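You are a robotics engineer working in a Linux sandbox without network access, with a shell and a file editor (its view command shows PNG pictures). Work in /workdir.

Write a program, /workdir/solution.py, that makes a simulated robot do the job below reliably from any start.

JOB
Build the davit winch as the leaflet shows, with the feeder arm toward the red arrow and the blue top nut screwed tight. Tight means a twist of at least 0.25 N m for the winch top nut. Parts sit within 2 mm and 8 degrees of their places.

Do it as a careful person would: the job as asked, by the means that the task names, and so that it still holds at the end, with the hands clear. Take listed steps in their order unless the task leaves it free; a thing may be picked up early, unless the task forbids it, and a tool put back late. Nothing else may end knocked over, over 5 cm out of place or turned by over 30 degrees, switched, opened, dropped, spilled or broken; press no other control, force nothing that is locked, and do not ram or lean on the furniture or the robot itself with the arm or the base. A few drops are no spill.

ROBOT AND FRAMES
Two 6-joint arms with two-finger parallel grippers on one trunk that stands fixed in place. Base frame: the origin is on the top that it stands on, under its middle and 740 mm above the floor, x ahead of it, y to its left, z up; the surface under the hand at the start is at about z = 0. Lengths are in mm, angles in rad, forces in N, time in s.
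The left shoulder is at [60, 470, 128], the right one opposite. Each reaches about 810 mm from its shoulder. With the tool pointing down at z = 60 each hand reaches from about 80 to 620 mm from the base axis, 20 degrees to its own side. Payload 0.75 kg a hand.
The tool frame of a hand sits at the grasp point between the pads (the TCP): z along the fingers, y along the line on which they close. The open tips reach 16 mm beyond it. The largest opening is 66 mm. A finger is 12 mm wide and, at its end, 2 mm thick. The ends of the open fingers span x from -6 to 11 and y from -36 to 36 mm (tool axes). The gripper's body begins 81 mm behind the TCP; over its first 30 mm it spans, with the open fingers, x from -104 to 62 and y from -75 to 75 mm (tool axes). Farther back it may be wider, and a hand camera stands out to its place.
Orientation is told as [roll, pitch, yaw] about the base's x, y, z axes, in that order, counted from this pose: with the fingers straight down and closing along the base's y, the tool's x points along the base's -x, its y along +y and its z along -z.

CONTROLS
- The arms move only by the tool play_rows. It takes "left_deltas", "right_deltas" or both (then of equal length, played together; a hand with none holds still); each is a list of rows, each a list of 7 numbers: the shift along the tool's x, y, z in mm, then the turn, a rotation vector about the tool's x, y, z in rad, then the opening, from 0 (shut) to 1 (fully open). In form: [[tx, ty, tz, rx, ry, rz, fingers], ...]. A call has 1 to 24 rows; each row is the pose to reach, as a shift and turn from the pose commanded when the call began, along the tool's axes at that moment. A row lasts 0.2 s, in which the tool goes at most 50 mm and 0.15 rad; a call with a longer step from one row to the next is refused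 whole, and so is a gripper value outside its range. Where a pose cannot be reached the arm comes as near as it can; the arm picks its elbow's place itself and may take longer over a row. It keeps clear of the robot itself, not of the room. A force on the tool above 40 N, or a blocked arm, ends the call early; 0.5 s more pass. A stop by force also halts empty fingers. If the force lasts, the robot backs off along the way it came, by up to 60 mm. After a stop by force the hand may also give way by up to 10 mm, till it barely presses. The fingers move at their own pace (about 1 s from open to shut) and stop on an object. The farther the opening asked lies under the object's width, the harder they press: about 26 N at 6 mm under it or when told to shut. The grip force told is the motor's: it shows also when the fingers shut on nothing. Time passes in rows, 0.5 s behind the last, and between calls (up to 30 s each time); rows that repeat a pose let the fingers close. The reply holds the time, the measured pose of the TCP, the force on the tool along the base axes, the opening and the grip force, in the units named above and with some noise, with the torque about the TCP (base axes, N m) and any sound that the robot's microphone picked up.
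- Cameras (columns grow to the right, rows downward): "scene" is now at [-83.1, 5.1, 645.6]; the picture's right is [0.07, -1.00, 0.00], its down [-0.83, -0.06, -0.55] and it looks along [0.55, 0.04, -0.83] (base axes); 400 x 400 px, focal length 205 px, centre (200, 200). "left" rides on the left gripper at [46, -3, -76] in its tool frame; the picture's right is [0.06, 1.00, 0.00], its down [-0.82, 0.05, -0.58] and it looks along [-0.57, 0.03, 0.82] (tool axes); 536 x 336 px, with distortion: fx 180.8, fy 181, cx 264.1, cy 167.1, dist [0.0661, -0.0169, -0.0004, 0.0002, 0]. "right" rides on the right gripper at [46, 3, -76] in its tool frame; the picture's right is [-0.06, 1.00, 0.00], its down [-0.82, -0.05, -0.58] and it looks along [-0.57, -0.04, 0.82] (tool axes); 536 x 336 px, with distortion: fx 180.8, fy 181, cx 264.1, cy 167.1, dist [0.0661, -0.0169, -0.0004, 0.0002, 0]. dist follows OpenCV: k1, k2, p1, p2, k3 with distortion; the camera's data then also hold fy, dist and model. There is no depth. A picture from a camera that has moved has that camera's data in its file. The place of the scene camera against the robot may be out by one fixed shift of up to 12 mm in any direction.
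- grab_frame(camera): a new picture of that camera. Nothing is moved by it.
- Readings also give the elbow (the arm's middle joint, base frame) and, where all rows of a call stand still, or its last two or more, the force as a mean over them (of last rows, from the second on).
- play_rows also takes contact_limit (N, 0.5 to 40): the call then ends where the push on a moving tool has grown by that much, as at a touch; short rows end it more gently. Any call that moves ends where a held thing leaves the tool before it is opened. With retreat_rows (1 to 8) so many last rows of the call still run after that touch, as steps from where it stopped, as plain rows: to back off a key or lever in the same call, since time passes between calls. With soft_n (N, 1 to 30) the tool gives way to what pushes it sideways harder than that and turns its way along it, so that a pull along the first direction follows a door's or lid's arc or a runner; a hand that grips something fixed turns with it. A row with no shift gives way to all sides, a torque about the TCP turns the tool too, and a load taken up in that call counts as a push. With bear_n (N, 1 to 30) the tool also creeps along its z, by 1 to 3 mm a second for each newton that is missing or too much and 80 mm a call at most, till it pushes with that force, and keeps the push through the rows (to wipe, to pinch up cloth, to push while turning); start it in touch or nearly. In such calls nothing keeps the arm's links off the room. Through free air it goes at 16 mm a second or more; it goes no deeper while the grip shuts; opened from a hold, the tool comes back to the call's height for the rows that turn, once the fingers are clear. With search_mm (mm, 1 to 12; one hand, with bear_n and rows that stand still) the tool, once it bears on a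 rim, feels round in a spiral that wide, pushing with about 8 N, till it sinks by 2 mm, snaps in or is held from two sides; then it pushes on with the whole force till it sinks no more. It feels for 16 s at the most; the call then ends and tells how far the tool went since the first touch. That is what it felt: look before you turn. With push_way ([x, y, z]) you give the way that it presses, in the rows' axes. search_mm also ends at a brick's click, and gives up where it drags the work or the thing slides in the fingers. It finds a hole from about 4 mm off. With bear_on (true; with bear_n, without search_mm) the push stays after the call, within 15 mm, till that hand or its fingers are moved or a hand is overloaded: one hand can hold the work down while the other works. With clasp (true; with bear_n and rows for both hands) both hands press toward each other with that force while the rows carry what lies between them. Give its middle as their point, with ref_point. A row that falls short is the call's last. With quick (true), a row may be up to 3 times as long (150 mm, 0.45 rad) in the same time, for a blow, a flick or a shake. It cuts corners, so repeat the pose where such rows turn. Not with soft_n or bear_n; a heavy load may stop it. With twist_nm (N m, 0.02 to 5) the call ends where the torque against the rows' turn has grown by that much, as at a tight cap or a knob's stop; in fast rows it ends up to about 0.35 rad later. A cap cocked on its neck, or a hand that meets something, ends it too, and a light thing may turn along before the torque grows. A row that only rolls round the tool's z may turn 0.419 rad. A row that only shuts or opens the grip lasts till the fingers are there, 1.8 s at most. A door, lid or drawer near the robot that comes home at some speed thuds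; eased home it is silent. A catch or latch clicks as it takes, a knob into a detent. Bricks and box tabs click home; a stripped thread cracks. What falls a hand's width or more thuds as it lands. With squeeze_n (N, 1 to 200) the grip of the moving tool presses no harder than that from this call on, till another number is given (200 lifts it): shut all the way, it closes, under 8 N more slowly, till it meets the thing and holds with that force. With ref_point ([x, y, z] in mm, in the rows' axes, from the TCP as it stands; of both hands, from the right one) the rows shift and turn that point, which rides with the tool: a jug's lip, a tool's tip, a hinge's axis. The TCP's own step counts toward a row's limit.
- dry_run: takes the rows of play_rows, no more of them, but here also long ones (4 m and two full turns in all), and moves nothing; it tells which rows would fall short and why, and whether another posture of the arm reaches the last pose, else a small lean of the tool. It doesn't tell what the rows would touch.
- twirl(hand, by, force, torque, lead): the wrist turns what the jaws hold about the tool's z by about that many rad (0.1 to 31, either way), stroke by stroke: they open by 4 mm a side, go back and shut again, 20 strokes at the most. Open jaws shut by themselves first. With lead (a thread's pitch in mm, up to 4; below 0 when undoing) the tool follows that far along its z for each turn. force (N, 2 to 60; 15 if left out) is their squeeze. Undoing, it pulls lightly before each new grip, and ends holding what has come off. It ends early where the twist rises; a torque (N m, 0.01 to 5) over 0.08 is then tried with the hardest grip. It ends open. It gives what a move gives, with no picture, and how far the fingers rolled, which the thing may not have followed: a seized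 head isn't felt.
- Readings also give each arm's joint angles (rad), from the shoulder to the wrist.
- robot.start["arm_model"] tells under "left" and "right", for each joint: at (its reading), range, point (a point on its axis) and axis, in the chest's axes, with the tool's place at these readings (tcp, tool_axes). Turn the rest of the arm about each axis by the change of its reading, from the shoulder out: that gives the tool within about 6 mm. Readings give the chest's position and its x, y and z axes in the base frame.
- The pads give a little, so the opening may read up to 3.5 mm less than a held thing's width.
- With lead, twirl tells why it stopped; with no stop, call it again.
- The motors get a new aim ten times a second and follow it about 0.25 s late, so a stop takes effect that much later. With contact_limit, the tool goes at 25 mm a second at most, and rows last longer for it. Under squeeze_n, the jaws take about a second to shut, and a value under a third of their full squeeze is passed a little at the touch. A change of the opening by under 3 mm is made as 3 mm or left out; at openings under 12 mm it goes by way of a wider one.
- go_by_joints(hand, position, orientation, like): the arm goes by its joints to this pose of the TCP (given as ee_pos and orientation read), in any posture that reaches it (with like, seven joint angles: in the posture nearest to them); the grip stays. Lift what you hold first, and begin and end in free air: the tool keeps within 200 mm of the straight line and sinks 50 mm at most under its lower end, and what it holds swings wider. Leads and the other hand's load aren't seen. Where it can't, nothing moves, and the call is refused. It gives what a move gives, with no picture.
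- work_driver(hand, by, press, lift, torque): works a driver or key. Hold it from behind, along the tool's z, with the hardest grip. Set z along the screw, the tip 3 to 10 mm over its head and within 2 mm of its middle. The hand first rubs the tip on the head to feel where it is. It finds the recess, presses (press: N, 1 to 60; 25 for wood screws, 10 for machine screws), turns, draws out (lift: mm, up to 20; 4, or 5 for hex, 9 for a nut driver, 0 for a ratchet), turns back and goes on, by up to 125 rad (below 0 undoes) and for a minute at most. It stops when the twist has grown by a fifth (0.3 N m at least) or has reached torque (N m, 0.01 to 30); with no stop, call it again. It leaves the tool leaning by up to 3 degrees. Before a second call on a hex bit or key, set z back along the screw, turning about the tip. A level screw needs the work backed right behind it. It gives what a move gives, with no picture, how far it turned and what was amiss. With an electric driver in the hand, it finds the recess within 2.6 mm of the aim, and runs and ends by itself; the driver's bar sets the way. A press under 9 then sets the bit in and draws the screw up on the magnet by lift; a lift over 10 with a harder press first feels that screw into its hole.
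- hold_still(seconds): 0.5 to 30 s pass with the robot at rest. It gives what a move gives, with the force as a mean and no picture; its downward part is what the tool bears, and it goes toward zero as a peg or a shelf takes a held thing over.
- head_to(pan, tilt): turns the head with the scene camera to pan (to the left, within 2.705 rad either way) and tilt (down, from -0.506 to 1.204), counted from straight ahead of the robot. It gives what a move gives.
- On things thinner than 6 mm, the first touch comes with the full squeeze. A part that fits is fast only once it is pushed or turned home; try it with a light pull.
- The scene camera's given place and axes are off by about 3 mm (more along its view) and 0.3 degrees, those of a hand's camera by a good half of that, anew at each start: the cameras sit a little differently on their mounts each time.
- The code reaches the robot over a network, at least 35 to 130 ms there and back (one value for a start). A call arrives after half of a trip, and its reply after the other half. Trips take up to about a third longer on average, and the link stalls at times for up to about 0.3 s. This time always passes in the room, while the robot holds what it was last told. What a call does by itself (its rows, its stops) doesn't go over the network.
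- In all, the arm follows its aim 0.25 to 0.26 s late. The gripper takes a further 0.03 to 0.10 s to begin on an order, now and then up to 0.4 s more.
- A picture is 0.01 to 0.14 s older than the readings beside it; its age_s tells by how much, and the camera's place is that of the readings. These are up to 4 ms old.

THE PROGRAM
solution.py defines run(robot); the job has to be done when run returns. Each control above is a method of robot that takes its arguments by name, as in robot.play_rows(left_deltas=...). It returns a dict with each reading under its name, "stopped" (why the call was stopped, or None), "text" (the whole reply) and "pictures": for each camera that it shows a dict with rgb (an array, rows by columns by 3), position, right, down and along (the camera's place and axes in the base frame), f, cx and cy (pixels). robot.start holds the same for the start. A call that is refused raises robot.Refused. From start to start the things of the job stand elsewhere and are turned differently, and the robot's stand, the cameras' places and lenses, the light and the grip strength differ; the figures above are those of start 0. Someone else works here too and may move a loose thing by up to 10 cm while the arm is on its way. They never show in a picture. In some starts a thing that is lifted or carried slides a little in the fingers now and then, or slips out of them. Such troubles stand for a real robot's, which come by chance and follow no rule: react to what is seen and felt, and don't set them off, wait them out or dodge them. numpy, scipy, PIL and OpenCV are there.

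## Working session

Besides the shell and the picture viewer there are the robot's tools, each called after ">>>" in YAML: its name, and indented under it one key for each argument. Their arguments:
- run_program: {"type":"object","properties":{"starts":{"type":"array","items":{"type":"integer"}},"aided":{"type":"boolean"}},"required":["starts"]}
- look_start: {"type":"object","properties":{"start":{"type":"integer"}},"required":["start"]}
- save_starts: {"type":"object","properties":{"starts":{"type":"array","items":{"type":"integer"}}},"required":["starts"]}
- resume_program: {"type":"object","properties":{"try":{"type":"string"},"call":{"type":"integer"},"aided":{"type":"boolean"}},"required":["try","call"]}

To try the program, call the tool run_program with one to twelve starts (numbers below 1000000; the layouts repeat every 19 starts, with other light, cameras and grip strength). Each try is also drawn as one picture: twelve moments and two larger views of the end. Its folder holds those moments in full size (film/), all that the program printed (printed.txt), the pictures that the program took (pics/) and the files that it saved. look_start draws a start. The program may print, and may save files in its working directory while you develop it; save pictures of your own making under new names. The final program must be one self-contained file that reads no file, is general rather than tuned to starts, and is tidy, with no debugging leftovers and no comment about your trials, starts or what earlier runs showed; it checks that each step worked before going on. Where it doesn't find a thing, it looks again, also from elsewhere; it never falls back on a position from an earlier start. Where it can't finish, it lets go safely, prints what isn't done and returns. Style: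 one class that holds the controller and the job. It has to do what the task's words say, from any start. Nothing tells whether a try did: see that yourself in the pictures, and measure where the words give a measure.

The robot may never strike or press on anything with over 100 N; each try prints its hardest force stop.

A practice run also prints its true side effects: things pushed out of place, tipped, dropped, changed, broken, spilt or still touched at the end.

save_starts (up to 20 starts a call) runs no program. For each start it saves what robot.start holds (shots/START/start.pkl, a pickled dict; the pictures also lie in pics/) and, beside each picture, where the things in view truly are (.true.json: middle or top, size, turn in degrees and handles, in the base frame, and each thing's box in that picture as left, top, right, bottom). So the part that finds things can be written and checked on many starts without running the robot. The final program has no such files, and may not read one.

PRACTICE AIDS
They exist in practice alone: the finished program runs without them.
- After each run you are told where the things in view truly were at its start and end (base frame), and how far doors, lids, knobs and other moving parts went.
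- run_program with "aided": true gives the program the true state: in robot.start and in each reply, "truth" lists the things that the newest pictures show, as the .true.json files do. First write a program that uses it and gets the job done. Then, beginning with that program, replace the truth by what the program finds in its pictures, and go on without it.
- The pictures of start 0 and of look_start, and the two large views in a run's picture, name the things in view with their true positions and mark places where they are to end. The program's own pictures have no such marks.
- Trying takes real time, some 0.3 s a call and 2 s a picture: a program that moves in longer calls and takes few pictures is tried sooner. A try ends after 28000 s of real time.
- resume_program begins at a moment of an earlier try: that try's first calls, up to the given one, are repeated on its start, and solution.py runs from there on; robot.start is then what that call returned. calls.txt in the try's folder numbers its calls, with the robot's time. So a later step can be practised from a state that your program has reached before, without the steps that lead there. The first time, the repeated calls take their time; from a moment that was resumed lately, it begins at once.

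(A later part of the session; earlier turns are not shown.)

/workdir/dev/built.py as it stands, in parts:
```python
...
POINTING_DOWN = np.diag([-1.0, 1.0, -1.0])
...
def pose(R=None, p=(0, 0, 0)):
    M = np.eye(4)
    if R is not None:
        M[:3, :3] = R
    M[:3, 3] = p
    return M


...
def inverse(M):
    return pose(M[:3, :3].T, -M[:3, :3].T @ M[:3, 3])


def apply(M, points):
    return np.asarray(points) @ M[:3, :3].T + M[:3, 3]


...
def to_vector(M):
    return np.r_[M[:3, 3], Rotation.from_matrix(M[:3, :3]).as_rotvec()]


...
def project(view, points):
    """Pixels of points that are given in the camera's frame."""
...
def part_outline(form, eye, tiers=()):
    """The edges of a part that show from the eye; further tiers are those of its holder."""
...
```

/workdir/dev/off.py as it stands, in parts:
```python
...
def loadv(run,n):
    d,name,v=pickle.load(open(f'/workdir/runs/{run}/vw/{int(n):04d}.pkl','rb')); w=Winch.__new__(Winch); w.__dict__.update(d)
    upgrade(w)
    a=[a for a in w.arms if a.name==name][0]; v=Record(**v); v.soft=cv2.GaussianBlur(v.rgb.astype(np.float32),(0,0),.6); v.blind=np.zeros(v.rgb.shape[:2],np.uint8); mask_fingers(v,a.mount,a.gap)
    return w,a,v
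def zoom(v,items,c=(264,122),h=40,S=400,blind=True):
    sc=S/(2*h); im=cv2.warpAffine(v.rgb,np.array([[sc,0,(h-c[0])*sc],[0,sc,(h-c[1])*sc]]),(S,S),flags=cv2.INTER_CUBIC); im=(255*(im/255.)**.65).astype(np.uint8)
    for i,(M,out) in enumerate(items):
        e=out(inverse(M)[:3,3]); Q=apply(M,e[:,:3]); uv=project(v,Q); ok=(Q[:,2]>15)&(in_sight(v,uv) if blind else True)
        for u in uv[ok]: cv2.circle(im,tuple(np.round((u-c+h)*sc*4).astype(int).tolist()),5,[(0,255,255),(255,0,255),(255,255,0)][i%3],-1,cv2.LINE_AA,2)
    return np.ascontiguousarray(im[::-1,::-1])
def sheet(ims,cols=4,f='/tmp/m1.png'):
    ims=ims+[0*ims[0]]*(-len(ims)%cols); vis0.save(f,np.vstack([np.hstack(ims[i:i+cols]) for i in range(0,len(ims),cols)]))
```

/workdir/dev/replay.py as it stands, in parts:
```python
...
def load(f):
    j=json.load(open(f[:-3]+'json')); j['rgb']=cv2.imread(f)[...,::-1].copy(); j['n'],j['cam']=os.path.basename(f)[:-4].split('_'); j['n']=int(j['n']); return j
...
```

```bash
cd /workdir; cat src/e_plan.py; cat dev/build.py dev/replay.py dev/off.py dev/z39.py dev/z40.py dev/z41.py dev/ed.py
```

```text
from d_find import *  #DEV


# ---------------------------------------------------------------- room for the arms

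MAST = (0, 10, 50, 0, 700)
HAND_BODY = np.vstack([block((-27, 0, 27), np.linspace(-75, 75, 11), (-77,)),
                       block((-27, 27), np.linspace(-75, 75, 11), (-100,)),
                       block((-104, -88, -72, -57), (-22, 0, 22), (-85, -130)),
                       block((-42, 45, 62), (-20, 0, 20), (-81, -110)), block((-35, 35), (-40, 0, 40), (-135, -170))])


def hand_points(gap):
    """Points on the surface of the gripper, in the tool's frame."""
    z = np.array([15.5, 8, 0, -10, -20, -30, -42, -55, -66])
    far, near = np.interp(-z, (-15.5, 55), (-3, -27)), np.interp(-z, (-15.5, 55), (8.5, 30))
    thick = np.interp(-z, (-15.5, 10, 40, 55), (2.5, 8.5, 23, 32))
    finger = np.vstack([np.c_[x, gap / 2 + y, z] for x in (far, (far + near) / 2, near) for y in (0 * z, thick)])
    return np.vstack([finger, finger * (1, -1, 1), HAND_BODY])


def part_points(form):
    return np.vstack([rim(radius, z, (x, 0), 12)[:, :3] for x, radius, low, high in form.bulk for z in (low, high)])


def cylinders_of(bulk, place):
    """Rows of (x, y, radius, bottom, top) for a thing at this place."""
    z = place[2, 3]
    return [(*apply(place, (x, 0, 0))[:2], radius, z + low, z + high) for x, radius, low, high in bulk]


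def holder_of(part):
    return cylinders_of([(0, *tier) for tier in part.holder], part.place)


def sunk_depth(holder):
    """How far a part has to be lifted to come free of its holder."""
    return max([max(high, 8) for _, _, high in holder] + [0])


def bulk_of(part):
    return cylinders_of(part.form.bulk, part.place) + holder_of(part)


def beyond(*gaps):
    gaps = np.stack(np.broadcast_arrays(*gaps), -1)
    return norm(np.maximum(gaps, 0)) + np.minimum(gaps.max(-1), 0)


def from_leaflet(leaflet, points):
    along, across, z = apply(inverse(leaflet), points).T
    off = np.c_[across - LEAFLET.ridge, z - LEAFLET.height]
    slopes = np.where(off[:, :1] < 0, LEAFLET.foot, -LEAFLET.foot) - LEAFLET.ridge
    slopes = np.c_[slopes, np.full(len(z), -LEAFLET.height)]
    off -= np.clip((off * slopes).sum(1) / (slopes ** 2).sum(1), 0, 1)[:, None] * slopes
    return beyond(abs(along) - LEAFLET.length / 2, norm(off) * np.where(off[:, 1] > 0, 1, -1))


def clearance(room, points, floor=True):
    """How near these points come to anything in the room; low things may stand anywhere beside the mat."""
    low, high = points.min(0), points.max(0)
    things = room.cylinders
    reach = things[:, 2:3] + 40
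    things = things[((things[:, :2] > low[:2] - reach) & (things[:, :2] < high[:2] + reach)).all(1)
                    & (things[:, 4] > low[2] - 40)]
    x, y, z = apply(inverse(room.pedestal), points).T
    least = min(40.0, beyond(abs(x) - 90, abs(y) - 85, z - PLATE_TOP).min(), low[2] - room.floor if floor else 40.0,
                from_leaflet(room.leaflet, points).min() - 8)
    inside = (room.mat.half + 26 - abs(apply(inverse(room.mat.place), points)[:, :2])).min(1)
    least = min(least, beyond(inside, points[:, 2] - BESIDE_MAT).min())
    if len(things):
        radial = np.hypot(points[:, :1] - things[:, 0], points[:, 1:2] - things[:, 1]) - things[:, 2]
        least = min(least, beyond(radial, points[:, 2:] - things[:, 4]).min())
    return least


def from_mast(points):
    return (norm(points[:, :2] - MAST[:2]) - MAST[2]).min()


def link_clearance(room, arm, q):
    """How far the surfaces of upper arm and forearm stay from the leaflet and the mast."""
    _, points, axes = forward(arm, q)
    shoulder, elbow, wrist = points[1:4] + arm.errors[FOOT]
    corner = shoulder + arm.upper * math.cos(arm.bend) * (math.sin(q[1]) * heading(q[0]) + math.cos(q[1]) * UP)
    share = np.linspace(0.1, 1, 24)[:, None]
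    points = np.vstack([a + share * (b - a) + side * width * axes[1] for side in (-1, 0, 1)
                        for a, b, width in ((shoulder, corner, 50), (elbow, wrist, 30))])
    return min(from_leaflet(room.leaflet, points).min(), from_mast(points)) - 24


def strain(room, arm, tool):
    """How awkward this pose is for the arm; infinite if it is out of range or the links have no room."""
    q = joints_for(arm, shifted(tool, -arm.errors[FOOT]))
    if q is None or not 0.3 < q[4] < 2.1 or abs(q[3]) > 1.9 or q[2] < 0.25:
        return math.inf
    if (q < arm.limits[:, 0] + 0.12).any() or (q > arm.limits[:, 1] - 0.12).any():
        return math.inf
    spare = link_clearance(room, arm, q)
    if spare < -16:
        return math.inf
    return (8 * max(0.0, 1 - spare / 25) ** 2 + 30 * max(0.0, 0.85 - q[2]) ** 2 + 0.5 * q[3] ** 2 + 0.05 * q[5] ** 2
            + 8 * max(0.0, q[4] - 1.8) ** 2 + 8 * max(0.0, 0.7 - q[4]) ** 2)


def grasp_pose(form, place, hold, tilt):
    """The tool's pose with the pads across the part's axis and the lowest point of the fingers at their level."""
    R = tool_axes(hold.yaw, tilt)
    tcp = (hold.x, 0, 0) - R @ PADS
    tcp[2] = form.level - min((R @ (x, 0, 15.5))[2] for x in (-2, 8.3))
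    return place @ pose(R, tcp)


def hold_cost(room, arm, tool, points, rise):
    """The cost of having the hand here and moving it up by rise.

    It grows as the arm is strained, the fingers are short of room, the camera can't see the ground, or much the
    same hold has failed before.
    """
    cost = strain(room, arm, tool)
    if cost < math.inf:
        cost = max(cost, strain(room, arm, shifted(tool, (rise + 25) * UP)))
    points = apply(tool, points)
    if cost == math.inf or apply(tool, HAND_BODY)[:, 2].min() < MAT + 8:
        return math.inf
    free = clearance(room, np.vstack([points + up * UP for up in (0, 12, 30)]), floor=False)
    if free < 1:
        return math.inf
    tilt = -math.asin(tool[2, 0])
    cost += 6 * sum(norm(to_vector(inverse(hold) @ tool) * (1, 1, 1, 70, 70, 70)) < 20 for hold in room.failed_holds)
    return (cost + 6 * max(0.0, 1 - free / 8) ** 2 + 8 * max(0.0, 1 - from_mast(points) / 35) ** 2
            + 2 * (tilt - 0.2) ** 2 + 30 * max(0.0, tilt - 1.05 + points[:, 2].min() / 300))


def hold_costs(room, arms, form, place, rise, slack, holds=None):
    """The cost of each way to hold a part at this place, by arm, tilt and hold; the fingers are to open by slack."""
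    costs = []
    for hold in holds or form.holds:
        points = np.vstack([hand_points(hold.width), hand_points(min(66, hold.width + slack))[:-len(HAND_BODY)]])
        costs.append([[hold_cost(room, arm, grasp_pose(form, place, hold, tilt), points, rise) for tilt in form.tilts]
                      for arm in arms])
    return np.moveaxis(costs, 0, -1)


def setting_down(form, costs, goal, gates):
    """The ways to end a leg at the goal, with the part turned as far as it looks the same.

    Their costs go by arm, tilt, hold and ending, their goals by hold and ending.
    """
    yaws = np.array([hold.yaw for hold in form.holds])
    turns = yaws - yaws[:, None]
    alike = abs(wrap(turns, form.period)) < 1e-6 if form.period else np.full(turns.shape, True)
    return Record(costs=np.where(alike, costs[..., None, :], math.inf), gates=gates, rights=False,
                  goals=[[goal @ pose(rot(2, turn)) for turn in row] for row in turns])


def standing_up(room, arms, form, places, gates):
    """The ways to end a leg with a fallen part upright at one of these places, turned as it suits the hand."""
    goals = [place @ pose(rot(2, turn)) for place in places for turn in np.arange(0, TURN, TURN / 18)]
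    costs = np.full((len(arms), len(form.tilts), len(form.holds), len(goals)), math.inf)
    for i, hold in enumerate(form.holds[:form.ends]):
        for j, goal in enumerate(goals):
            rise = max([goal[2, 3], *gates]) - goal[2, 3]
            costs[..., i, j] = hold_costs(room, arms, form, goal @ inverse(hold.stands), rise, 8, [hold])[..., 0]
    return Record(costs=costs, gates=gates, rights=True, goals=[goals] * len(form.holds))


def best_leg(form, arms, from_costs, endings):
    """The cheapest way to take a part at one place and to end in one of the given ways."""
    costs = from_costs[..., None] + endings.costs
    a, t, i, j = np.unravel_index(costs.argmin(), costs.shape)
    return Record(cost=costs[a, t, i, j], form=form, arm=arms[a], tilt=form.tilts[t], hold=form.holds[i],
                  goal=endings.goals[i][j], gates=endings.gates, rights=endings.rights)


def vantages(room, arm, target, distance):
    """Poses of the tool from which its camera has the target well in view, the best first."""
    found, points = [], hand_points(66)
    natural = math.atan2(*(target - arm.shoulder)[1::-1])
    for swing, slope, _ in np.radians(block((-60, -40, -20, 0, 20, 40, 60), (40, 50, 60, 70, 80), (0,))):
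        R = tool_axes(natural + swing, math.radians(82) - slope)
        eye = target + distance * (math.sin(slope) * UP - math.cos(slope) * heading(natural + swing))
        tool = pose(R, eye - R @ arm.mount[:3, 3])
        cost = strain(room, arm, tool) + 6 * (slope - 1.2) ** 2
        if cost < 6 and clearance(room, apply(tool, points)) > 19:
            found.append(Record(cost=cost, tool=tool))
    return sorted(found, key=lambda vantage: vantage.cost)


def route(room, arm, start, goal, points):
    """Joint angles along a free way between two poses of the tool, or None.

    If need be the tool rises at either end, and the waist or the wrist turns before or after the other joints.
    """
    def sweep(a, b):
        count = int(abs(b - a) @ (600, 600, 450, 150, 200, 80) / 25) + 1
        return a + np.arange(1, count + 1)[:, None] / count * (b - a)

    def free(qs, margin):
        return all(clearance(room, apply(shifted(forward(arm, q)[0], arm.errors[FOOT]), points)) > margin
                   and link_clearance(room, arm, q) > spare for q in qs)

    def column(end):
        steps = [within_reach(arm, end)]
        margin = min(6.0, clearance(room, apply(end, points)) - 1.5)
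        for rise in range(30, 301, 30):
            higher = within_reach(arm, shifted(end, rise * UP))
            if higher is None or not 0.2 < higher[4] < 2.15 or not free([higher], margin):
                break
            steps.append(higher)
        return steps

    ends = [within_reach(arm, end) for end in (start, goal)]
    if ends[0] is None or ends[1] is None:
        return None
    spare = min(10.0, *[link_clearance(room, arm, q) - 2 for q in ends])
    ups, downs = column(start), column(goal)
    pairs = sorted(np.ndindex(len(ups), len(downs)), key=lambda p: (sum(p), abs(p[0] - p[1])))
    joint = np.arange(6)
    direct, detours = [joint < 0], [joint == 0, joint != 0, joint == 5, joint != 5]
    for margin, ways in ((18, direct), (9, direct), (14, detours), (3, direct + detours)):
        roomy = [[free([q], margin) for q in steps] for steps in (ups, downs)]
        for i, j, first in ((i, j, first) for i, j in pairs if roomy[0][i] and roomy[1][j] for first in ways):
            corner = np.where(first, downs[j], ups[i])
            across = np.vstack([sweep(ups[i], corner), sweep(corner, downs[j])])
            if free(across[::3], margin) and free(across, margin):
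                return np.array(ups[:i + 1] + list(across) + downs[:j][::-1])
    return None
import sys,glob,re
src=''.join(''.join(l for l in open(f) if '#DEV' not in l) for f in sorted(glob.glob('/workdir/src/[a-z]_*.py')))
open('/workdir/dev/built.py','w').write(src)
if 'final' in sys.argv: open('/workdir/solution.py','w').write(src)
else: open('/workdir/solution.py','w').write(src+'\n\nCFG=%r\n'%(sys.argv[1] if len(sys.argv)>1 else '')+open('/workdir/dev/harness.py').read())
# replay.py run lastpic : feeds the recorded pictures of a run to the present program
import sys,os,glob,json,pickle,shutil
run_name,last=sys.argv[1],int(sys.argv[2])
CFG='draw=1,calls=5000'
exec(open('/workdir/dev/built.py').read()); exec(open('/workdir/dev/harness.py').read())
fs=sorted(glob.glob(f'/workdir/runs/{run_name}/pics/*.png'),key=lambda f:int(os.path.basename(f).split('_')[0]))
def load(f):
    j=json.load(open(f[:-3]+'json')); j['rgb']=cv2.imread(f)[...,::-1].copy(); j['n'],j['cam']=os.path.basename(f)[:-4].split('_'); j['n']=int(j['n']); return j
pics=[load(f) for f in fs if int(os.path.basename(f).split('_')[0])<=last]
class Robot:
    Refused=KeyError
    def __init__(s):
        s.start=pickle.load(open('/workdir/shots/%s/start.pkl'%run_name.split('start')[1],'rb')); s.rep=dict(s.start,stopped=None,text='')
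        s.queue=[p for p in pics if p['n']>0]
    def setpose(s,h,M):
        s.rep[h+'_ee_pos']=M[:3,3].tolist(); s.rep[h+'_orientation']=Rotation.from_matrix(M[:3,:3]@POINTING_DOWN).as_euler('xyz').tolist()
    def grab_frame(s,camera):
        p=s.queue.pop(0); assert p['cam']==camera,(p['n'],camera); P.n=p['n']-1
        if camera!='scene':
            a=[a for a in W.arms if a.name==camera][0]; d=norm((camera_pose(p)@inverse(a.given)-a.read)[:3,3])
            if d>1: log('DIVERGED',p['n'],d); s.setpose(camera,camera_pose(p)@inverse(a.given)); W.reply=dict(s.rep); W.read(a)
        return dict(s.rep,pictures={camera:p})
    def go_by_joints(s,**k): return dict(s.rep)
    def play_rows(s,**k):
        a=[a for a in W.arms if a.name+'_deltas' in k][0]; row=k[a.name+'_deltas'][-1]; M=a.command@from_vector(np.array(row[:6]))
        if s.queue and s.queue[0]['cam']==a.name:
            N=camera_pose(s.queue[0])@inverse(a.given)
            if norm((N-M)[:3,3])<25: M=N
            elif norm((M-a.command)[:3,3])<.01: M=a.read
            else: q=joints_for(a,M); M=forward(a,q+lag_at(a,q,np.sign(q-a.q)))[0]
        else: q=joints_for(a,M); M=forward(a,q+lag_at(a,q,np.sign(q-a.q)))[0]
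        s.setpose(a.name,M); s.rep[a.name+'_finger_gap']=row[6]*66 or (a.gap if a.held else W.width-1.5); return dict(s.rep)
class Rep(Dev):
    def pick(s,leg): s.width=leg.hold.width; super().pick(leg)
out=f'/workdir/runs/rep_{run_name}'; shutil.rmtree(out,ignore_errors=True); os.makedirs(out); os.chdir(out)
P=Proxy(Robot()); W=Rep(P)
try: W.build()
except (IndexError,AssertionError) as e: print('ended',P.n,repr(e))
flush()
import sys,glob,pickle,time; sys.path[:0]=['/workdir/dev','/workdir/src']
from built import *
import vis0
np.set_printoptions(precision=2,suppress=True,linewidth=200)
FALLEN={k:f for k,f in STRAYS if f.standing}
def upgrade(w):
    for a in w.arms:
        if len(a.errors)<26: a.errors=np.r_[a.errors,0,0,0]; a.doubt=np.pad(a.doubt,(0,3)); a.doubt[20:]=0; a.doubt[:,20:]=0
    for p in w.loose+w.fitted: p.form=(FALLEN if getattr(p.form,'standing',None) else ASKEW if getattr(p.form,'askew',0) else BARE if SHAPES[p.kind].holder and not p.form.holder else SHAPES)[p.kind]
    w.letdowns=[]; w.failed_holds=[]
BARE={k:f for k,f in STRAYS if not f.askew and not f.standing}
ASKEW={k:f for k,f in STRAYS if f.askew}
IDX=[0,1,3,4,5,6]
def toolpose(rep,h): return pose(Rotation.from_euler('xyz',rep[h+'_orientation']).as_matrix()@POINTING_DOWN,rep[h+'_ee_pos'])
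def mkarm(S,h):
    a=arm_dimensions(S['arm_model'][h],np.array([0,0,128.])); a.name=h
    a.given=inverse(toolpose(S,h))@camera_pose(S['pictures'][h])
    r=fit_outline(make_view(S['pictures'][h]),lambda eye:finger_outline(66),inverse(a.given),spread_of([1.3,1.3,2],.002),(12,7,4,2,2),frame=np.eye(4))
    a.mount=inverse(r.pose); a.errors=np.zeros(26); a.doubt=np.diag(ERROR_SPREAD**2); a.q=None
    return a
def mkview(a,p):
    v=make_view(p); v.read=v.camera@inverse(a.given); v.joints=joints_for(a,v.read)
    if v.joints is None: v.joints=np.array(p['rep'][a.name+'_joint angles'])[IDX]*([-1,1,1,-1,1,-1] if a.name=='left' else 1)
    mask_fingers(v,a.mount,p['rep'][a.name+'_finger_gap']); aim(a,v); return v
def aim(a,v): v.camera=true_pose(a,v.joints,v.read)[0]@a.mount
PED=upright([357.3,74.3,0],math.pi/4)
def overlay(v,items,sc=2):
    im=None
    for M,out in items:
        e=out(inverse(M)[:3,3]); P=apply(M,e[:,:3]); uv=project(v,P); ok=(P[:,2]>15)&in_sight(v,uv)
        im=vis0.draw({'rgb':v.rgb},uv[ok],sc,img=im)
    return im
def loadv(run,n):
    d,name,v=pickle.load(open(f'/workdir/runs/{run}/vw/{int(n):04d}.pkl','rb')); w=Winch.__new__(Winch); w.__dict__.update(d)
    upgrade(w)
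    a=[a for a in w.arms if a.name==name][0]; v=Record(**v); v.soft=cv2.GaussianBlur(v.rgb.astype(np.float32),(0,0),.6); v.blind=np.zeros(v.rgb.shape[:2],np.uint8); mask_fingers(v,a.mount,a.gap)
    return w,a,v
def zoom(v,items,c=(264,122),h=40,S=400,blind=True):
    sc=S/(2*h); im=cv2.warpAffine(v.rgb,np.array([[sc,0,(h-c[0])*sc],[0,sc,(h-c[1])*sc]]),(S,S),flags=cv2.INTER_CUBIC); im=(255*(im/255.)**.65).astype(np.uint8)
    for i,(M,out) in enumerate(items):
        e=out(inverse(M)[:3,3]); Q=apply(M,e[:,:3]); uv=project(v,Q); ok=(Q[:,2]>15)&(in_sight(v,uv) if blind else True)
        for u in uv[ok]: cv2.circle(im,tuple(np.round((u-c+h)*sc*4).astype(int).tolist()),5,[(0,255,255),(255,0,255),(255,255,0)][i%3],-1,cv2.LINE_AA,2)
    return np.ascontiguousarray(im[::-1,::-1])
def sheet(ims,cols=4,f='/tmp/m1.png'):
    ims=ims+[0*ims[0]]*(-len(ims)%cols); vis0.save(f,np.vstack([np.hstack(ims[i:i+cols]) for i in range(0,len(ims),cols)]))
import sys,cv2,numpy as np
ims=[]
for spec in sys.argv[1:]:
    run,ns=spec.split(':')
    for n in ns.split(','):
        im=cv2.imread('/workdir/runs/%s/ov/%04d.jpg'%(run,int(n))); cx,cy=(536-264)*3,(336-128)*3
        im=cv2.resize(im[cy-135:cy+135,cx-135:cx+135],(400,400),interpolation=cv2.INTER_CUBIC); cv2.putText(im,run[-3:]+' '+n,(4,16),0,.55,(0,255,255),2); ims.append(im)
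while len(ims)%4: ims.append(0*ims[0])
cv2.imwrite('/tmp/m1.png',np.vstack([np.hstack(ims[i:i+4]) for i in range(0,len(ims),4)]))
from off import *
import os,re
# gather the views of held parts of a kind from the dev runs
kind=sys.argv[1]; out=[]
for run in sorted(os.listdir('/workdir/runs')):
    if run[:3] not in ('019','020','021','030','039','045','rep'): continue
    L=open(f'/workdir/runs/{run}/log.txt').read().split('\n'); cur=None; ns=[]
    for l in L:
        t=l.split()
        if len(t)>3 and t[2]=='PLAN': cur=l.split('PLAN ')[1]; k=0
        if len(t)>3 and t[2]=='watch' and cur and cur.startswith(kind) and 'FALLEN' not in cur: ns.append((int(t[0]),k,l)); k+=1
    for n,k,l in ns:
        try: w,a,v=loadv(run,n)
        except FileNotFoundError: continue
        if a.held is None: continue
        out.append(dict(run=run,n=n,k=k,line=l))
pickle.dump(out,open('/workdir/dev/held_%s.pkl'%kind,'wb')); print(len(out))
from off import *
D=[d for d in pickle.load(open('held_axle.pkl','rb')) if d['k']==2][::4][:20]; ims=[]
for d in D:
    w,a,v=loadv(d['run'],d['n']); M=inverse(a.mount)@a.grip@a.illusion; c=project(v,apply(M,np.array([[0,0,17.]])))[0]
    im=zoom(v,[],c,32,320); cv2.putText(im,d['run'][:3]+d['run'][9:]+' %d'%d['n'],(4,16),0,.5,(255,255,0),1); ims.append(im)
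sheet(ims,5)
def sub(f,a,b):
    f='/workdir/'+f; s=open(f).read(); assert s.count(a)==1,(f,a,s.count(a)); open(f,'w').write(s.replace(a,b))
def between(f,a,b,new):
    f='/workdir/'+f; s=open(f).read(); i=s.index(a); j=s.index(b,i) if b else len(s); open(f,'w').write(s[:i]+new+s[j:])
```

```bash
cd /workdir; cat dev/harness.py; cat dev/lg.sh; dev/lg.sh rep_044_start152 165 | head -60; dev/lg.sh rep_044_start160 170 | head -70
```

```text
import sys,pickle,time,os,traceback,copy
np.set_printoptions(precision=2,suppress=True,linewidth=200)
OPT=eval('dict(%s)'%CFG)
class Proxy:
    press=told=0
    def __init__(s,r,n=0): s.r=r; s.start=r.start; s.Refused=r.Refused; s.n=n; s.t=0; s.view=None
    def __getattr__(s,k):
        def f(**kw):
            if s.n>OPT.get('calls',1600): raise RuntimeError('call budget')
            try: rep=getattr(s.r,k)(**kw)
            except s.Refused as e: log('REFUSED',k,str(e)[:300]); raise
            s.press=max(s.press,float(str(rep.get('hardest press of base, trunk or arm so far','0')).split()[0]))
            if s.press>s.told: s.told=s.press; log('PRESS',s.press)
            for a in rep:
                if 'sound' in a or 'heard' in a or 'micro' in a: log('SOUND',a,rep[a])
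            s.n+=1; s.t=rep.get('t',s.t)
            o={a:b for a,b in kw.items() if 'deltas' not in a and a!='camera'}
            if k=='go_by_joints': log('   regain',kw['hand'],np.round(np.array(rep[kw['hand']+'_ee_pos'])-kw['position'],1),rep['stopped'] or '')
            elif k!='grab_frame' and (o or rep.get('stopped') or 'short' in rep['text'] or 'note' in rep['text'].lower()):
                keys=[a for a in rep if a not in('stopped','text','pictures')]
                log('   CALL',k,{a:(np.round(b,2).tolist() if isinstance(b,list) else b) for a,b in o.items()},'| stopped:',rep.get('stopped'),'|',' '.join(l for l in rep['text'].split('\n') if not any(l.startswith(a+':') for a in keys)))
            return rep
        return f
P=None
FALLEN={k:f for k,f in STRAYS if f.standing}
def upgrade(w):
    for a in w.arms:
        if len(a.errors)<26: a.errors=np.r_[a.errors,0,0,0]; a.doubt=np.pad(a.doubt,(0,3)); a.doubt[20:]=0; a.doubt[:,20:]=0
    for p in w.loose+w.fitted: p.form=(FALLEN if getattr(p.form,'standing',None) else ASKEW if getattr(p.form,'askew',0) else BARE if SHAPES[p.kind].holder and not p.form.holder else SHAPES)[p.kind]
    w.letdowns=[]; w.failed_holds=[]
BARE={k:f for k,f in STRAYS if not f.askew and not f.standing}
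ASKEW={k:f for k,f in STRAYS if f.askew}
def log(*a):
    with open('log.txt','a') as f: print('%4d %4.0f'%(P.n,P.t),*a,file=f)
    if a[0].startswith(('END','FAIL')): print(P.n,P.t,*a)
_fit=fit_outline
def fit_outline(view,outline,*a,**k):
    r=_fit(view,outline,*a,**k)
    if hasattr(view,'marks'): view.marks.append((r.pose,outline(inverse(r.pose)[:3,3]),r.support,view.blind.copy(),r.count))
    return r
_observe=observe
def observe(arm,view,outline,place,spread,*a,**k):
    r=_observe(arm,view,outline,place,spread,*a,**k); observe.last=r; observe.support=view.marks[-1][2] if getattr(view,'marks',None) else 0
    return r
def flush():
    v=P.view; P.view=None
    if v is None or not OPT.get('draw',1): return
    sc=3; im=cv2.resize(v.rgb,None,fx=sc,fy=sc,interpolation=cv2.INTER_CUBIC); im=(255*(im/255.)**.7).astype(np.uint8)
    for i,(M,e,sup,v.blind,_) in enumerate(v.marks):
        if len(v.marks)>8 and sup<.5: continue
        Q=apply(M,e[:,:3]); uv=project(v,Q); ok=(Q[:,2]>15)&in_sight(v,uv)
        for u in uv[ok]: cv2.circle(im,tuple(np.round(((u+.5)*sc-.5)*4).astype(int).tolist()),3,[(0,255,255),(255,0,255),(255,255,0),(0,255,0)][i%4],-1,cv2.LINE_AA,2)
    os.makedirs('ov',exist_ok=True); cv2.imwrite('ov/%04d.jpg'%v.n,im[::-1,::-1,::-1],[1,88])
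def lean_of(M): return math.acos(min(1.0, max(-1.0, M[2, 2])))
def deg(a): return np.round(np.degrees(a),1)
class Dev(Winch):
    def snap(s,name):
        d={k:v for k,v in s.__dict__.items() if k not in('robot',)}; d['reply']={k:v for k,v in s.reply.items() if k!='pictures'}
        os.makedirs('st',exist_ok=True); pickle.dump((P.n,d),open('st/%s.pkl'%name,'wb')); log('SNAP',name)
    def look(s,arm):
        flush(); v=super().look(arm); v.marks=[]; v.n=P.n; P.view=v
        if OPT.get('keep',1):
            os.makedirs('vw',exist_ok=True); d={k:x for k,x in s.__dict__.items() if k not in('robot','reply')}
            pickle.dump((d,arm.name,{k:x for k,x in v.__dict__.items() if k not in('soft','blind')}),open('vw/%04d.pkl'%P.n,'wb'))
        return v
    ped=''
    def sight_pedestal(s,arm,view,first=None):
        a=s.tool(arm); ok=super().sight_pedestal(arm,view,first); r=observe.last
        s.ped='ped %s'%('%.2f/%d odd %.1f d %s'%(r.support,r.count,r.oddness,(s.tool(arm)-a)[:3,3].round(1)) if r else 'none %.2f'%observe.support)
        if not arm.held and s.floor!=MAT: log('  ',arm.name,s.ped)
        return ok
    def settle(s,arm,view,part,fit):
        a=part.place; t=s.tool(arm); super().settle(arm,view,part,fit)
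        log('   part %.2f/%d odd %.1f'%(fit.support,fit.count,fit.oddness),'at',part.place[:2,3].round(1),deg(yaw_of(part.place)),('z %.1f lean %s'%(part.place[2,3],deg(part.place[:2,2])) if part.form.askew else ''),'moved',(part.place-a)[:2,3].round(1),'arm',(s.tool(arm)-t)[:3,3].round(1),'|',s.ped)
    def nudge(s,arm,goal,point,*a,**k):
        r=super().nudge(arm,goal,point,*a,**k); t=s.tool(arm)
        if not s.quiet: log('   nudge z %.1f miss'%apply(goal,point)[2],(apply(t,point)-apply(goal,point)).round(1),deg(to_vector(t@inverse(goal))[3:]))
        return r
    def straight(s,arm,goal,*a,**k):
        r=super().straight(arm,goal,*a,**k); t=s.tool(arm)
        log('   straight z %.1f miss'%goal[2,3],(t-goal)[:3,3].round(1),deg(to_vector(t@inverse(goal))[3:]),'F',s.reply[arm.name+'_force']); return r
    def travel(s,arm,goal,*a,**k):
        r=super().travel(arm,goal,*a,**k); log('   travel',arm.name,goal[:3,3].round(),'miss',(s.tool(arm)-goal)[:3,3].round(1)); return r
    def set_gap(s,arm,gap,**k):
        super().set_gap(arm,gap,**k); log('   gap',round(gap,1),'->',arm.gap,s.reply[arm.name+'_grasp_force'])
    def watch(s,arm,*a,**k):
        g=arm.grip; s.ped=''
        try: return super().watch(arm,*a,**k)
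        finally:
            M=inverse(getattr(s,'goal',s.pedestal))@s.tool(arm)@arm.grip
            log('   watch',['%.2f/%d'%(m[2],m[4]) for m in P.view.marks[:-1]] if P.view else '','dgrip',(arm.grip-g)[:3,3].round(1),deg(to_vector(arm.grip@inverse(g))[3:]),'off',M[:3,3].round(1),deg(to_vector(M)[3:]),'|',s.ped)
    def feel(s,arm,*a,**k):
        t=s.tool(arm); r=super().feel(arm,*a,**k); log('   FELT',(s.tool(arm)-t)[:3,3].round(1),'level %.1f'%s.level(arm),'F',s.reply[arm.name+'_force']); return r
    def follow(s,arm,path,pace=1.0,learn=True,**k):
        q0,c0,l0=arm.q,joints_for(arm,arm.command),arm.lags.copy(); r=super().follow(arm,path,pace,learn,**k)
        with open('lags.pkl','ab') as f: pickle.dump(dict(n=P.n,arm=arm.name,q0=q0,c0=c0,q=arm.q,c=joints_for(arm,arm.command),path=np.array(path),lags=l0,ok=r,learn=learn,held=arm.held and arm.held.kind,F=s.reply[arm.name+'_force']),f)
        return r
    def lower(s,arm,goal,level,*a,**k):
        s.quiet=1
        try: super().lower(arm,goal,level,*a,**k)
        finally: s.quiet=0
        M=inverse(goal)@s.tool(arm)@arm.grip
        log('   lower %.1f -> %.1f'%(level,s.level(arm)),M[:2,3].round(1),deg(to_vector(M)[3:]),'F',np.round(s.reply[arm.name+'_force']))
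    quiet=0
    def next_leg(s,step):
        t=time.time(); l=super().next_leg(step); part=l.part; s.goal=l.goal
        k=link_clearance(s.room(),l.arm,joints_for(l.arm,shifted(grasp_pose(part.form,part.place,l.hold,l.tilt),-l.arm.errors[FOOT])))
        log('PLAN',part.kind+(' FALLEN rights=%s'%l.rights if part.form.standing else ''),l.arm.name,'cost %.1f link %.0f tilt'%(l.cost,k),deg(l.tilt),'yaw',deg(wrap(yaw_of(part.place)+l.hold.yaw)),deg(wrap(yaw_of(l.goal)+l.hold.yaw)),'from',part.place[:2,3].round(),'to',l.goal[:3,3].round(),'%.1fs'%(time.time()-t)); return l
    def pass_gate(s,arm,goal,gate,*a):
        r=super().pass_gate(arm,goal,gate,*a)
        if not r: log('RETRY gate',gate)
        return r
    def sink(s,arm,goal,level):
        r=super().sink(arm,goal,level)
        if not r: log('RETRY sink',level)
        return r
    def press_home(s,arm,goal,*a):
        r=super().press_home(arm,goal,*a)
        if not r: log('RETRY home')
        return r
    def put(s,arm,goal,*a,**k):
        s.goal=goal
        if getattr(s,'drop',None) and s.drop[0]==arm.held.kind:
            _,x,y,z,tip=s.drop; s.drop=(getattr(s,'drops',None) or [None]).pop(0); R=(s.tool(arm)@arm.grip)[:3,:3]
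            while clearance(s.room(arm.held),apply(pose(R@rot(1,tip),(x,y,z))@inverse(arm.grip),hand_points(66)))<6: z+=5
            log('DROP from',z); s.travel(arm,pose(R@rot(1,tip),(x,y,z))@inverse(arm.grip)); s.set_gap(arm,arm.gap+25); s.rise(arm,45); s.set_gap(arm,0); raise Setback('test drop')
        return super().put(arm,goal,*a,**k)
    def seen_at(s,arm,part,place):
        r=super().seen_at(arm,part,place); m=P.view.marks[-1]
        log('SEEN' if r else 'UNSEEN',part.kind,'%.2f/%d'%(m[2],m[4]),(inverse(place)@P.view.camera@m[0])[:3,3].round(1),s.ped); return r
    def recover(s,leg):
        log('SETBACK',leg.part.kind,sys.exc_info()[1]); s.leg=leg; s.snap('r%04d'%P.n); r=super().recover(leg); log('RECOVERED',r); return r
    def approach(s,leg):
        r=super().approach(leg)
        if not r: log('RETRY plan')
        return r
    def roll(s,arm,angle,*a,**k):
        q=arm.q[5]; r=super().roll(arm,angle,*a,**k)
        log('   roll %.2f did %.2f'%(angle,arm.q[5]-q),r,'tip',((s.tool(arm)-s.pedestal)[:3,3]-15.5*UP).round(1),'lean',deg(lean_of(s.tool(arm)@pose(POINTING_DOWN))),'twist %.2f'%s.twist(arm),'gap',arm.gap); return r
    def pull_tight(s,arm,idle):
        s.tw=[]; r=super().pull_tight(arm,idle); log('TIGHT',r,np.round(s.tw,2),'gap',arm.gap); return r
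    tw=[]
    def twist(s,arm):
        t=super().twist(arm); s.tw.append(t); return t
    def tighten(s,nut):
        s.k=18; s.snap('18'); super().tighten(nut)
    def fit(s,step):
        s.k=[st is step for st in STEPS].index(True); s.snap('%02d'%s.k); super().fit(step)
    def survey(s,*a,**k):
        n=len(s.loose); r=super().survey(*a,**k)
        for p in s.loose[n:]: log('   found','FALLEN' if p.form.standing else 'ASKEW %s'%deg(p.place[:2,2]) if p.form.askew else '',p.kind,p.place[:3,3].round(1),deg(yaw_of(p.place)),'%.2f'%p.score)
        return r
    def calibrate(s,arm,*a):
        super().calibrate(arm,*a); log('CAL',arm.name,(arm.errors[:11]*1000).round(),arm.errors[11:14].round(1),'ped',s.pedestal[:2,3].round(1),deg(yaw_of(s.pedestal)),'leaflet',s.leaflet[:2,3].round())
def run(robot):
    global P
    P=Proxy(robot); t0=time.time()
    try:
        if 'resume' in OPT:
            x=pickle.load(open('/workdir/runs/'+OPT['resume'],'rb'))
            P.n,d=x if len(x)==2 else (int(OPT['resume'][-8:-4]),dict(x[0],reply={}))
            w=Dev.__new__(Dev); w.__dict__.update(d); w.robot=P
            upgrade(w)
            if 'code' in OPT: globals()['w']=w; exec(open('/workdir/dev/'+OPT['code']).read(),globals()); return
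            for k in range(OPT.get('first',w.k),OPT.get('upto',18)): w.fit(STEPS[k])
            if OPT.get('upto',18)==18: w.tighten(w.fitted[-1])
            w.leave()
        elif 'upto' in OPT:
            w=Dev(P); w.prepare()
            for k in range(OPT['upto']): w.fit(STEPS[k])
            w.leave()
        else: Dev(P).build()
    except Exception as e: log('TRACE',traceback.format_exc()[-1500:]); log('FAIL',repr(e))
    finally: flush(); log('END wall %.0f'%(time.time()-t0))
#!/bin/bash
# lg.sh run from to
awk -v a=${2:-0} -v b=${3:-99999} '$1+0>=a && $1+0<=b || $1+0==0' /workdir/runs/$1/log.txt | sed 's/  */ /g; s/\[ /[/g; s/ \]/]/g; s/\. /  /g; s/\.\]/]/g; s/  */ /g; s/-0\([] ]\)/0\1/g; s/; the commanded pose is now the measured one//; s/CALL play_rows//; s/.push_way.: [^]]*\],*//; s/stopped: stopped in row//' | cut -c1-${W:-190}
 165 0 part 0.74/62 odd 0.5 at [301.9 -69.8] -0.0 moved [0 0] arm [-0.1 0.1 0] | ped none 0.89
 166 0 nudge z 28.6 miss [1.3 -1.4 -0.6] [0.3 -0.3 0.2]
 167 0 part 0.67/55 odd 0.8 at [301.9 -70] -0.0 moved [0 -0.1] arm [0.1 0 0.1] | ped none 0.90
 168 0 gap 0 -> 6.5 0.2
 169 0 straight z 82.8 miss [1.1 0.4 0.3] [0 0 0.1] F [0.0, 0.0, 0.2]
 170 0 DIVERGED 171 6.620459342917747
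 171 0 watch ['0.36/8', '0.29/7', '0.41/9'] dgrip [0 0 0] [0 0 0] off [-4.2 -193.1 10.6] [0.8 0.6 25] | ped none 1.00
 172 0 travel left [385 108 101] miss [0 1.3 -4.6]
 173 0 watch ['0.32/7', '0.35/7'] dgrip [0 0 0] [0 0 0] off [-1.3 0.9 28.3] [0.1 0.6 -0.4] | ped 0.97/142 odd 1.3 d [-0.5 -0.1 -0.8]
 175 0 watch ['0.27/6', '0.45/9'] dgrip [0 0 0] [0 0 0] off [-2.6 0.3 13.5] [-0.2 0.5 -0.4] | ped 0.94/112 odd 0.8 d [-0.2 0 -0.3]
 175 0 lower 55.2 -> 50.0 [-2.6 0.3] [-0.2 0.5 -0.4] F [0 0 0]
 177 0 watch ['0.32/7', '0.58/14'] dgrip [1 0 0.1] [0 0.3 0] off [-0.4 0.8 8.2] [0 0.4 0.1] | ped 0.95/106 odd 1.1 d [0 -0.2 -0.2]
 177 0 lower 47.2 -> 44.7 [-0.4 0.8] [0 0.4 0.1] F [0 0 0]
 179 0 watch ['0.38/6'] dgrip [0 0 0] [0 0 0] off [0.4 0.5 5.4] [-0.2 0.4 -0.1] | ped 0.97/106 odd 0.3 d [0 0 -0.1]
 179 0 lower 40.2 -> 41.9 [0.4 0.5] [-0.2 0.4 -0.1] F [0 0 0]
 181 0 watch ['0.31/5'] dgrip [0 0 0] [0 0 0] off [1.1 -0.7 5] [-0.4 0.3 -0.1] | ped 0.99/109 odd 0.4 d [0 0 0]
 181 0 lower 34.5 -> 41.5 [1.1 -0.7] [-0.4 0.3 -0.1] F [0 0 0]
 184 0 watch ['0.33/2'] dgrip [0 0 0] [0 0 0] off [1.6 -1.7 -3.6] [-0.7 -0.6 0] | ped 0.97/93 odd 1.2 d [-0.1 -0.2 -0.2]
 184 0 lower 31.5 -> 32.9 [1.6 -1.7] [-0.7 -0.6 0] F [0 0 0]
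 186 0 gap 14.0 -> 14.0 0.2
 187 0 straight z 109.7 miss [0.7 0.6 0.4] [0 0 0.1] F [0.0, 0.0, 0.2]
 187 0 DIVERGED 188 25.11853212737704
 188 0 UNSEEN axle 0.08/2 [0 -0.1 0.5] ped 0.94/130 odd 0.8 d [-0.2 0.2 -0.5]
 189 0 travel left [390 113 181] miss [0.1 1.1 -3.1]
 190 0 UNSEEN axle 0.21/5 [-0.5 -0.3 0.8] ped 0.87/166 odd 0.8 d [-0.2 0.3 -0.3]
 191 0 travel left [358 143 172] miss [0.1 -0.2 0.7]
 170 0 part 0.90/75 odd 1.1 at [342.2 -114.2] -0.0 moved [0.1 0] arm [0 0 0.1] | ped 0.86/68 odd 0.6 d [-0.2 0.1 -0.2]
 171 0 nudge z 28.6 miss [-0.6 -1.6 0.2] [-0.4 0.2 0.1]
 172 0 part 0.88/70 odd 0.9 at [342.2 -114.2] -0.0 moved [0 0] arm [0 -0.1 0.1] | ped 0.79/62 odd 0.6 d [0.1 0 -0.1]
 173 0 gap 0 -> 6.5 0.1
 174 0 straight z 83.5 miss [0 0.2 -2.4] [0.3 -0.2 -0.2] F [-0.1, 0.6, 0.3]
 176 0 watch ['0.78/14', '0.94/16', '0.94/16'] dgrip [0.4 -0.1 0.1] [0.1 0.1 0] off [23 -167.9 12.8] [0.1 -0.2 4.6] | ped none 0.93
 177 0 travel right [332 53 102] miss [-2.1 -0.1 0.6]
 178 0 watch ['0.82/14', '0.89/16'] dgrip [0 0 0] [0 0 0] off [-2.6 -0.3 34] [-0.2 0.3 0] | ped 0.93/145 odd 0.7 d [-0.3 0.2 -0.3]
 180 0 watch ['0.82/14', '0.89/16'] dgrip [0 0 0] [0 0 0] off [-1 0 18.3] [-0.4 0.1 -0.4] | ped 0.92/111 odd 0.6 d [0.1 -0.2 0]
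 180 0 lower 55.2 -> 54.8 [-1 0] [-0.4 0.1 -0.4] F [0 1 0]
 182 0 watch ['0.88/15', '0.94/16'] dgrip [0 0 0] [0 0 0] off [-0.4 -2.4 11.1] [-1.2 0 -0.1] | ped 0.91/98 odd 0.7 d [-0.1 -0.1 -0.1]
 182 0 lower 50.7 -> 47.6 [-0.4 -2.4] [-1.2 0 -0.1] F [0 1 0]
 184 0 watch ['0.41/7', '0.86/19'] dgrip [1 -0.1 2.7] [0 0 0] off [1.1 1.6 4.2] [0.2 -0.3 -0.8] | ped 0.88/92 odd 0.9 d [-0.2 0.1 -0.2]
 184 0 lower 40.2 -> 40.7 [1.1 1.6] [0.2 -0.3 -0.8] F [0 1 0]
 186 0 watch ['0.77/10'] dgrip [0 0 0] [0 0 0] off [1 1.6 4.2] [0.4 -0.4 -0.4] | ped 0.88/92 odd 1.1 d [0.1 0.1 -0.1]
 186 0 lower 34.5 -> 40.7 [1 1.6] [0.4 -0.4 -0.4] F [0 1 0]
 189 0 watch ['0.58/7'] dgrip [0 0 0] [0 0 0] off [2.2 4.5 2.6] [1.7 -1 -0.2] | ped 0.89/94 odd 0.6 d [-0.1 0.1 -0.1]
 189 0 lower 31.5 -> 39.1 [2.2 4.5] [1.7 -1 -0.2] F [0 1 0]
 190 0  {'bear_n': 5,  'search_mm': 3} | stopped: None | 
 191 0 regain right [0 0 0] 
 192 0 watch ['0.29/2', '0.50/3'] dgrip [0 0 0] [0 0 0] off [2.7 7 -0.9] [0.6 -0.6 0.2] | ped 0.82/86 odd 0.5 d [0 -0.1 0.1]
 192 0 FELT [1 3 -3.4] level 35.6 F [-0.1, 0.6, 0.3]
 192 0 RETRY home
 193 0 straight z 104.8 miss [0.9 -0.5 0.3] [-0.1 -0.2 0] F [-0.1, 0.6, 0.3]
 193 0 DIVERGED 194 1.8872792457209402
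 194 0 watch ['0.38/8', '0.78/18', '0.83/19'] dgrip [1.2 0.1 0] [0 0.6 0] off [2.2 5.3 31.8] [0.2 -0.4 0] | ped 0.90/145 odd 0.8 d [0.2 -0.2 -0.4]
 197 0 watch ['0.83/19', '0.83/19'] dgrip [0 0 0] [0 0 0] off [-0.3 -0.8 19.8] [0 -0.4 0] | ped 0.91/113 odd 0.6 d [-0.1 0.1 0.2]
 197 0 lower 55.2 -> 56.3 [-0.3 -0.8] [0 -0.4 0] F [0 1 0]
 199 0 watch ['0.83/19', '0.83/19'] dgrip [0 0 0] [0 0 0] off [-0.2 -0.6 14] [0.4 -0.5 -0.2] | ped 0.90/103 odd 0.2 d [0 0 -0.1]
 199 0 lower 50.7 -> 50.5 [-0.2 -0.6] [0.4 -0.5 -0.2] F [0 1 0]
 201 0 watch ['0.83/19', '0.83/20'] dgrip [0 0 0] [0 0 0] off [-0.2 -0.6 11.2] [0.7 -0.6 -0.3] | ped 0.88/97 odd 0.5 d [0 0.1 0.1]
 201 0 lower 47.2 -> 47.7 [-0.2 -0.6] [0.7 -0.6 -0.3] F [0 1 0]
 203 0 watch ['0.73/11'] dgrip [0 0 0] [0 0 0] off [0 -0.4 4.9] [1.1 -0.9 -0.1] | ped 0.91/95 odd 0.6 d [-0.2 0 0]
 203 0 lower 40.2 -> 41.4 [0 -0.4] [1.1 -0.9 -0.1] F [0 1 0]
 205 0 watch ['0.69/9'] dgrip [0 0 0] [0 0 0] off [0.4 0.7 3] [1.6 -1 -0.2] | ped 0.90/94 odd 0.8 d [-0.1 0 -0.2]
 205 0 lower 34.5 -> 39.5 [0.4 0.7] [1.6 -1 -0.2] F [0 1 0]
 207 0 watch ['0.69/9'] dgrip [0 0 0] [0 0 0] off [1.3 2.9 2.2] [1 -0.8 0.2] | ped 0.88/92 odd 0.7 d [0.2 0.1 0.1]
 207 0 lower 31.5 -> 38.7 [1.3 2.9] [1 -0.8 0.2] F [0 1 0]
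 209 0 watch ['0.55/6'] dgrip [0 0 0] [0 0 0] off [1.4 4.2 1.6] [1.2 -0.7 3.2] | ped 0.87/97 odd 0.6 d [0 -0.1 -0.3]
 209 0 lower 32.5 -> 38.1 [1.6 4.1] [1.1 -0.7 -0.2] F [0 1 0]
 211 0 gap 14.0 -> 14.0 0.1
 212 0 straight z 122.5 miss [0.5 -0.3 0.3] [0 0 -0.1] F [-0.1, 0.6, 0.3]
 213 0 DIVERGED 214 25.203552453729056
 214 0 UNSEEN axle 0.21/5 [0 0 -0.2] ped 0.85/124 odd 0.5 d [-0.1 -0.1 -0.2]
 215 0 travel right [325 36 176] miss [1 0.5 -2]
 216 0 UNSEEN axle 0.29/7 [-0.3 -0.4 -2.1] ped 0.83/173 odd 0.8 d [0.1 -0.1 0.4]
 217 0 travel right [316 19 170] miss [-0.3 0.2 0]
```

```bash
cd /workdir/dev; python3 z41.py
```

```text
(no output)
```

View /tmp/m1.png

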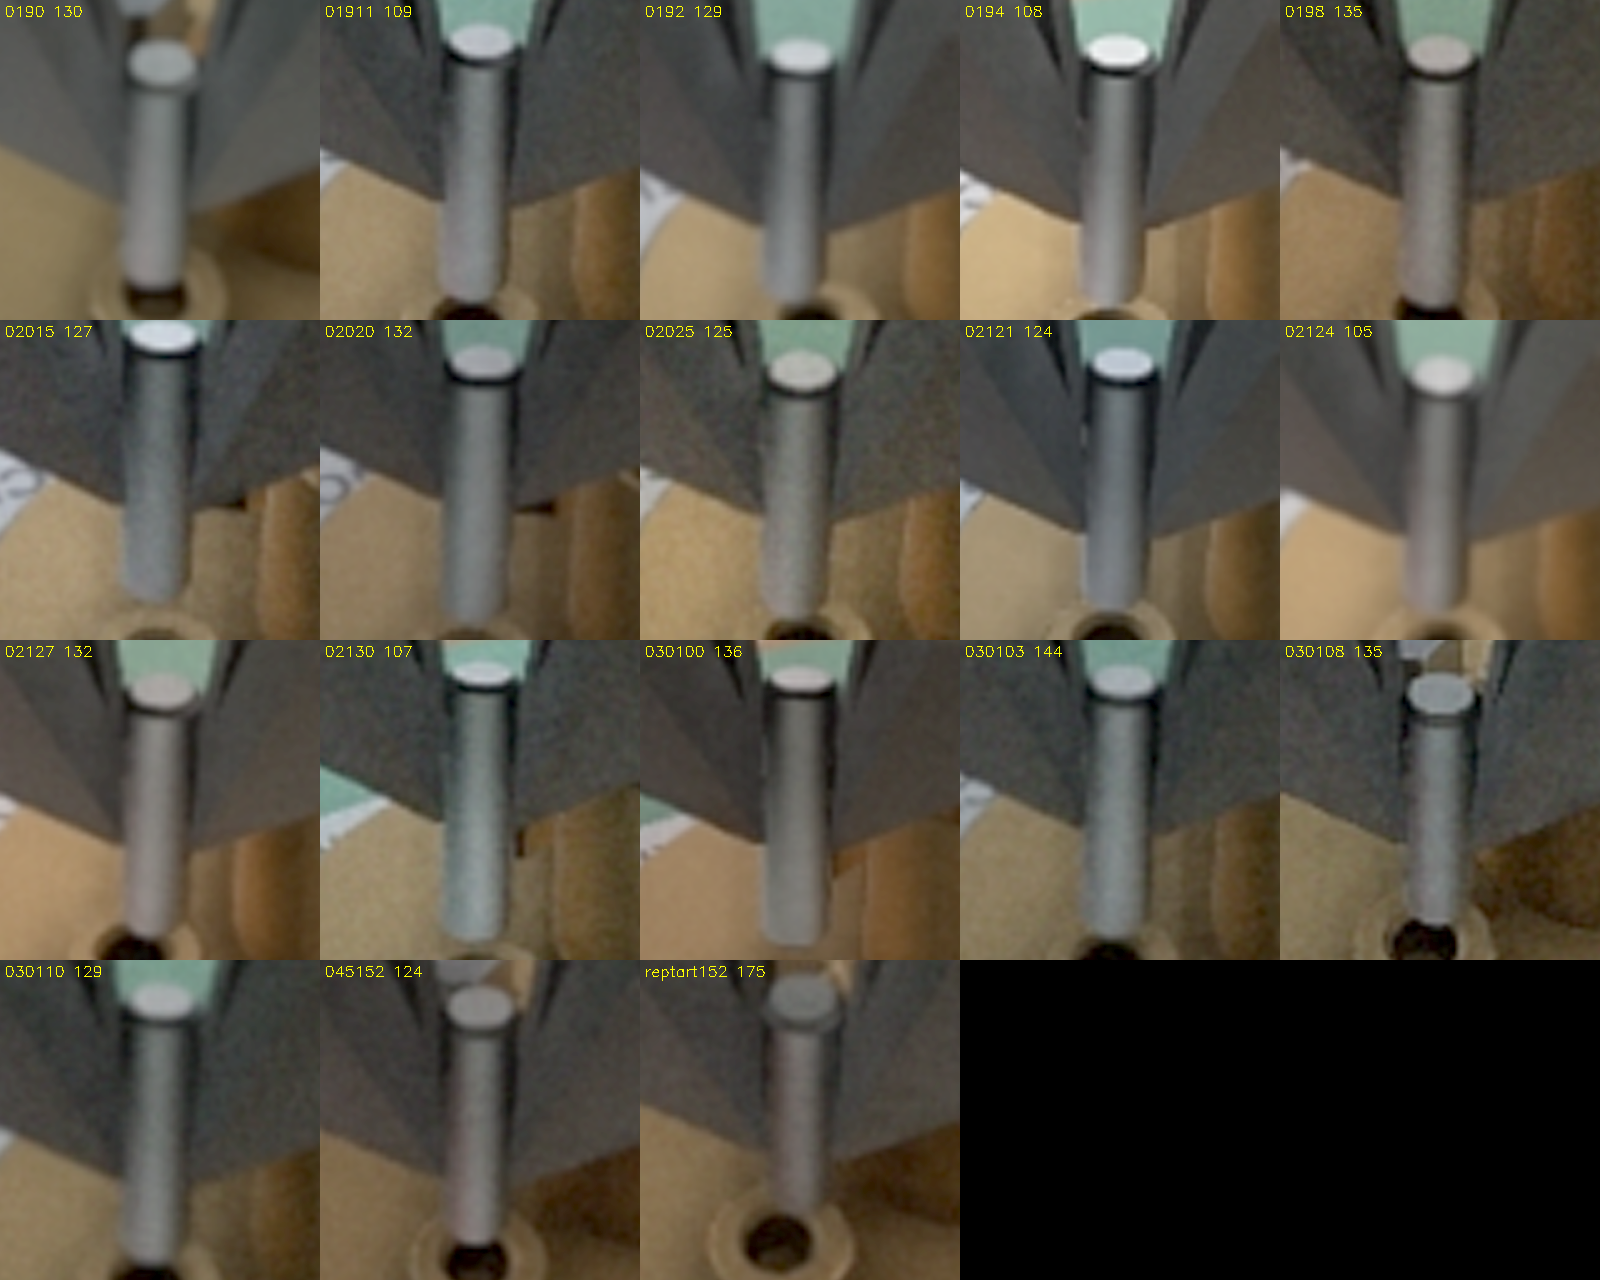

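```bash
cd /workdir/dev; cat > z42.py <<'E'
from off import *
D=[d for d in pickle.load(open('held_axle.pkl','rb')) if d['k']==2][::7][:12]; ims=[]
for d in D:
    w,a,v=loadv(d['run'],d['n']); M=inverse(a.mount)@a.grip@a.illusion; c=project(v,apply(M,np.array([[0,0,29.]])))[0]
    im=zoom(v,[(M,lambda eye:part_outline(a.held.form,eye))],c,16,400); cv2.putText(im,d['run'][:3]+d['run'][9:]+' %d'%d['n'],(4,16),0,.5,(255,255,0),1); ims.append(im)
    print(d['run'],d['n'],a.gap,to_vector(a.grip@pose(POINTING_DOWN)),to_vector(a.taken@pose(POINTING_DOWN)),to_vector(a.illusion))
sheet(ims,4)
E
python3 z42.py
```

```text
Traceback (most recent call last):
  File "/workdir/dev/z42.py", line 6, in <module>
    print(d['run'],d['n'],a.gap,to_vector(a.grip@pose(POINTING_DOWN)),to_vector(a.taken@pose(POINTING_DOWN)),to_vector(a.illusion))
                                                                                ^^^^^^^
AttributeError: 'types.SimpleNamespace' object has no attribute 'taken'
```

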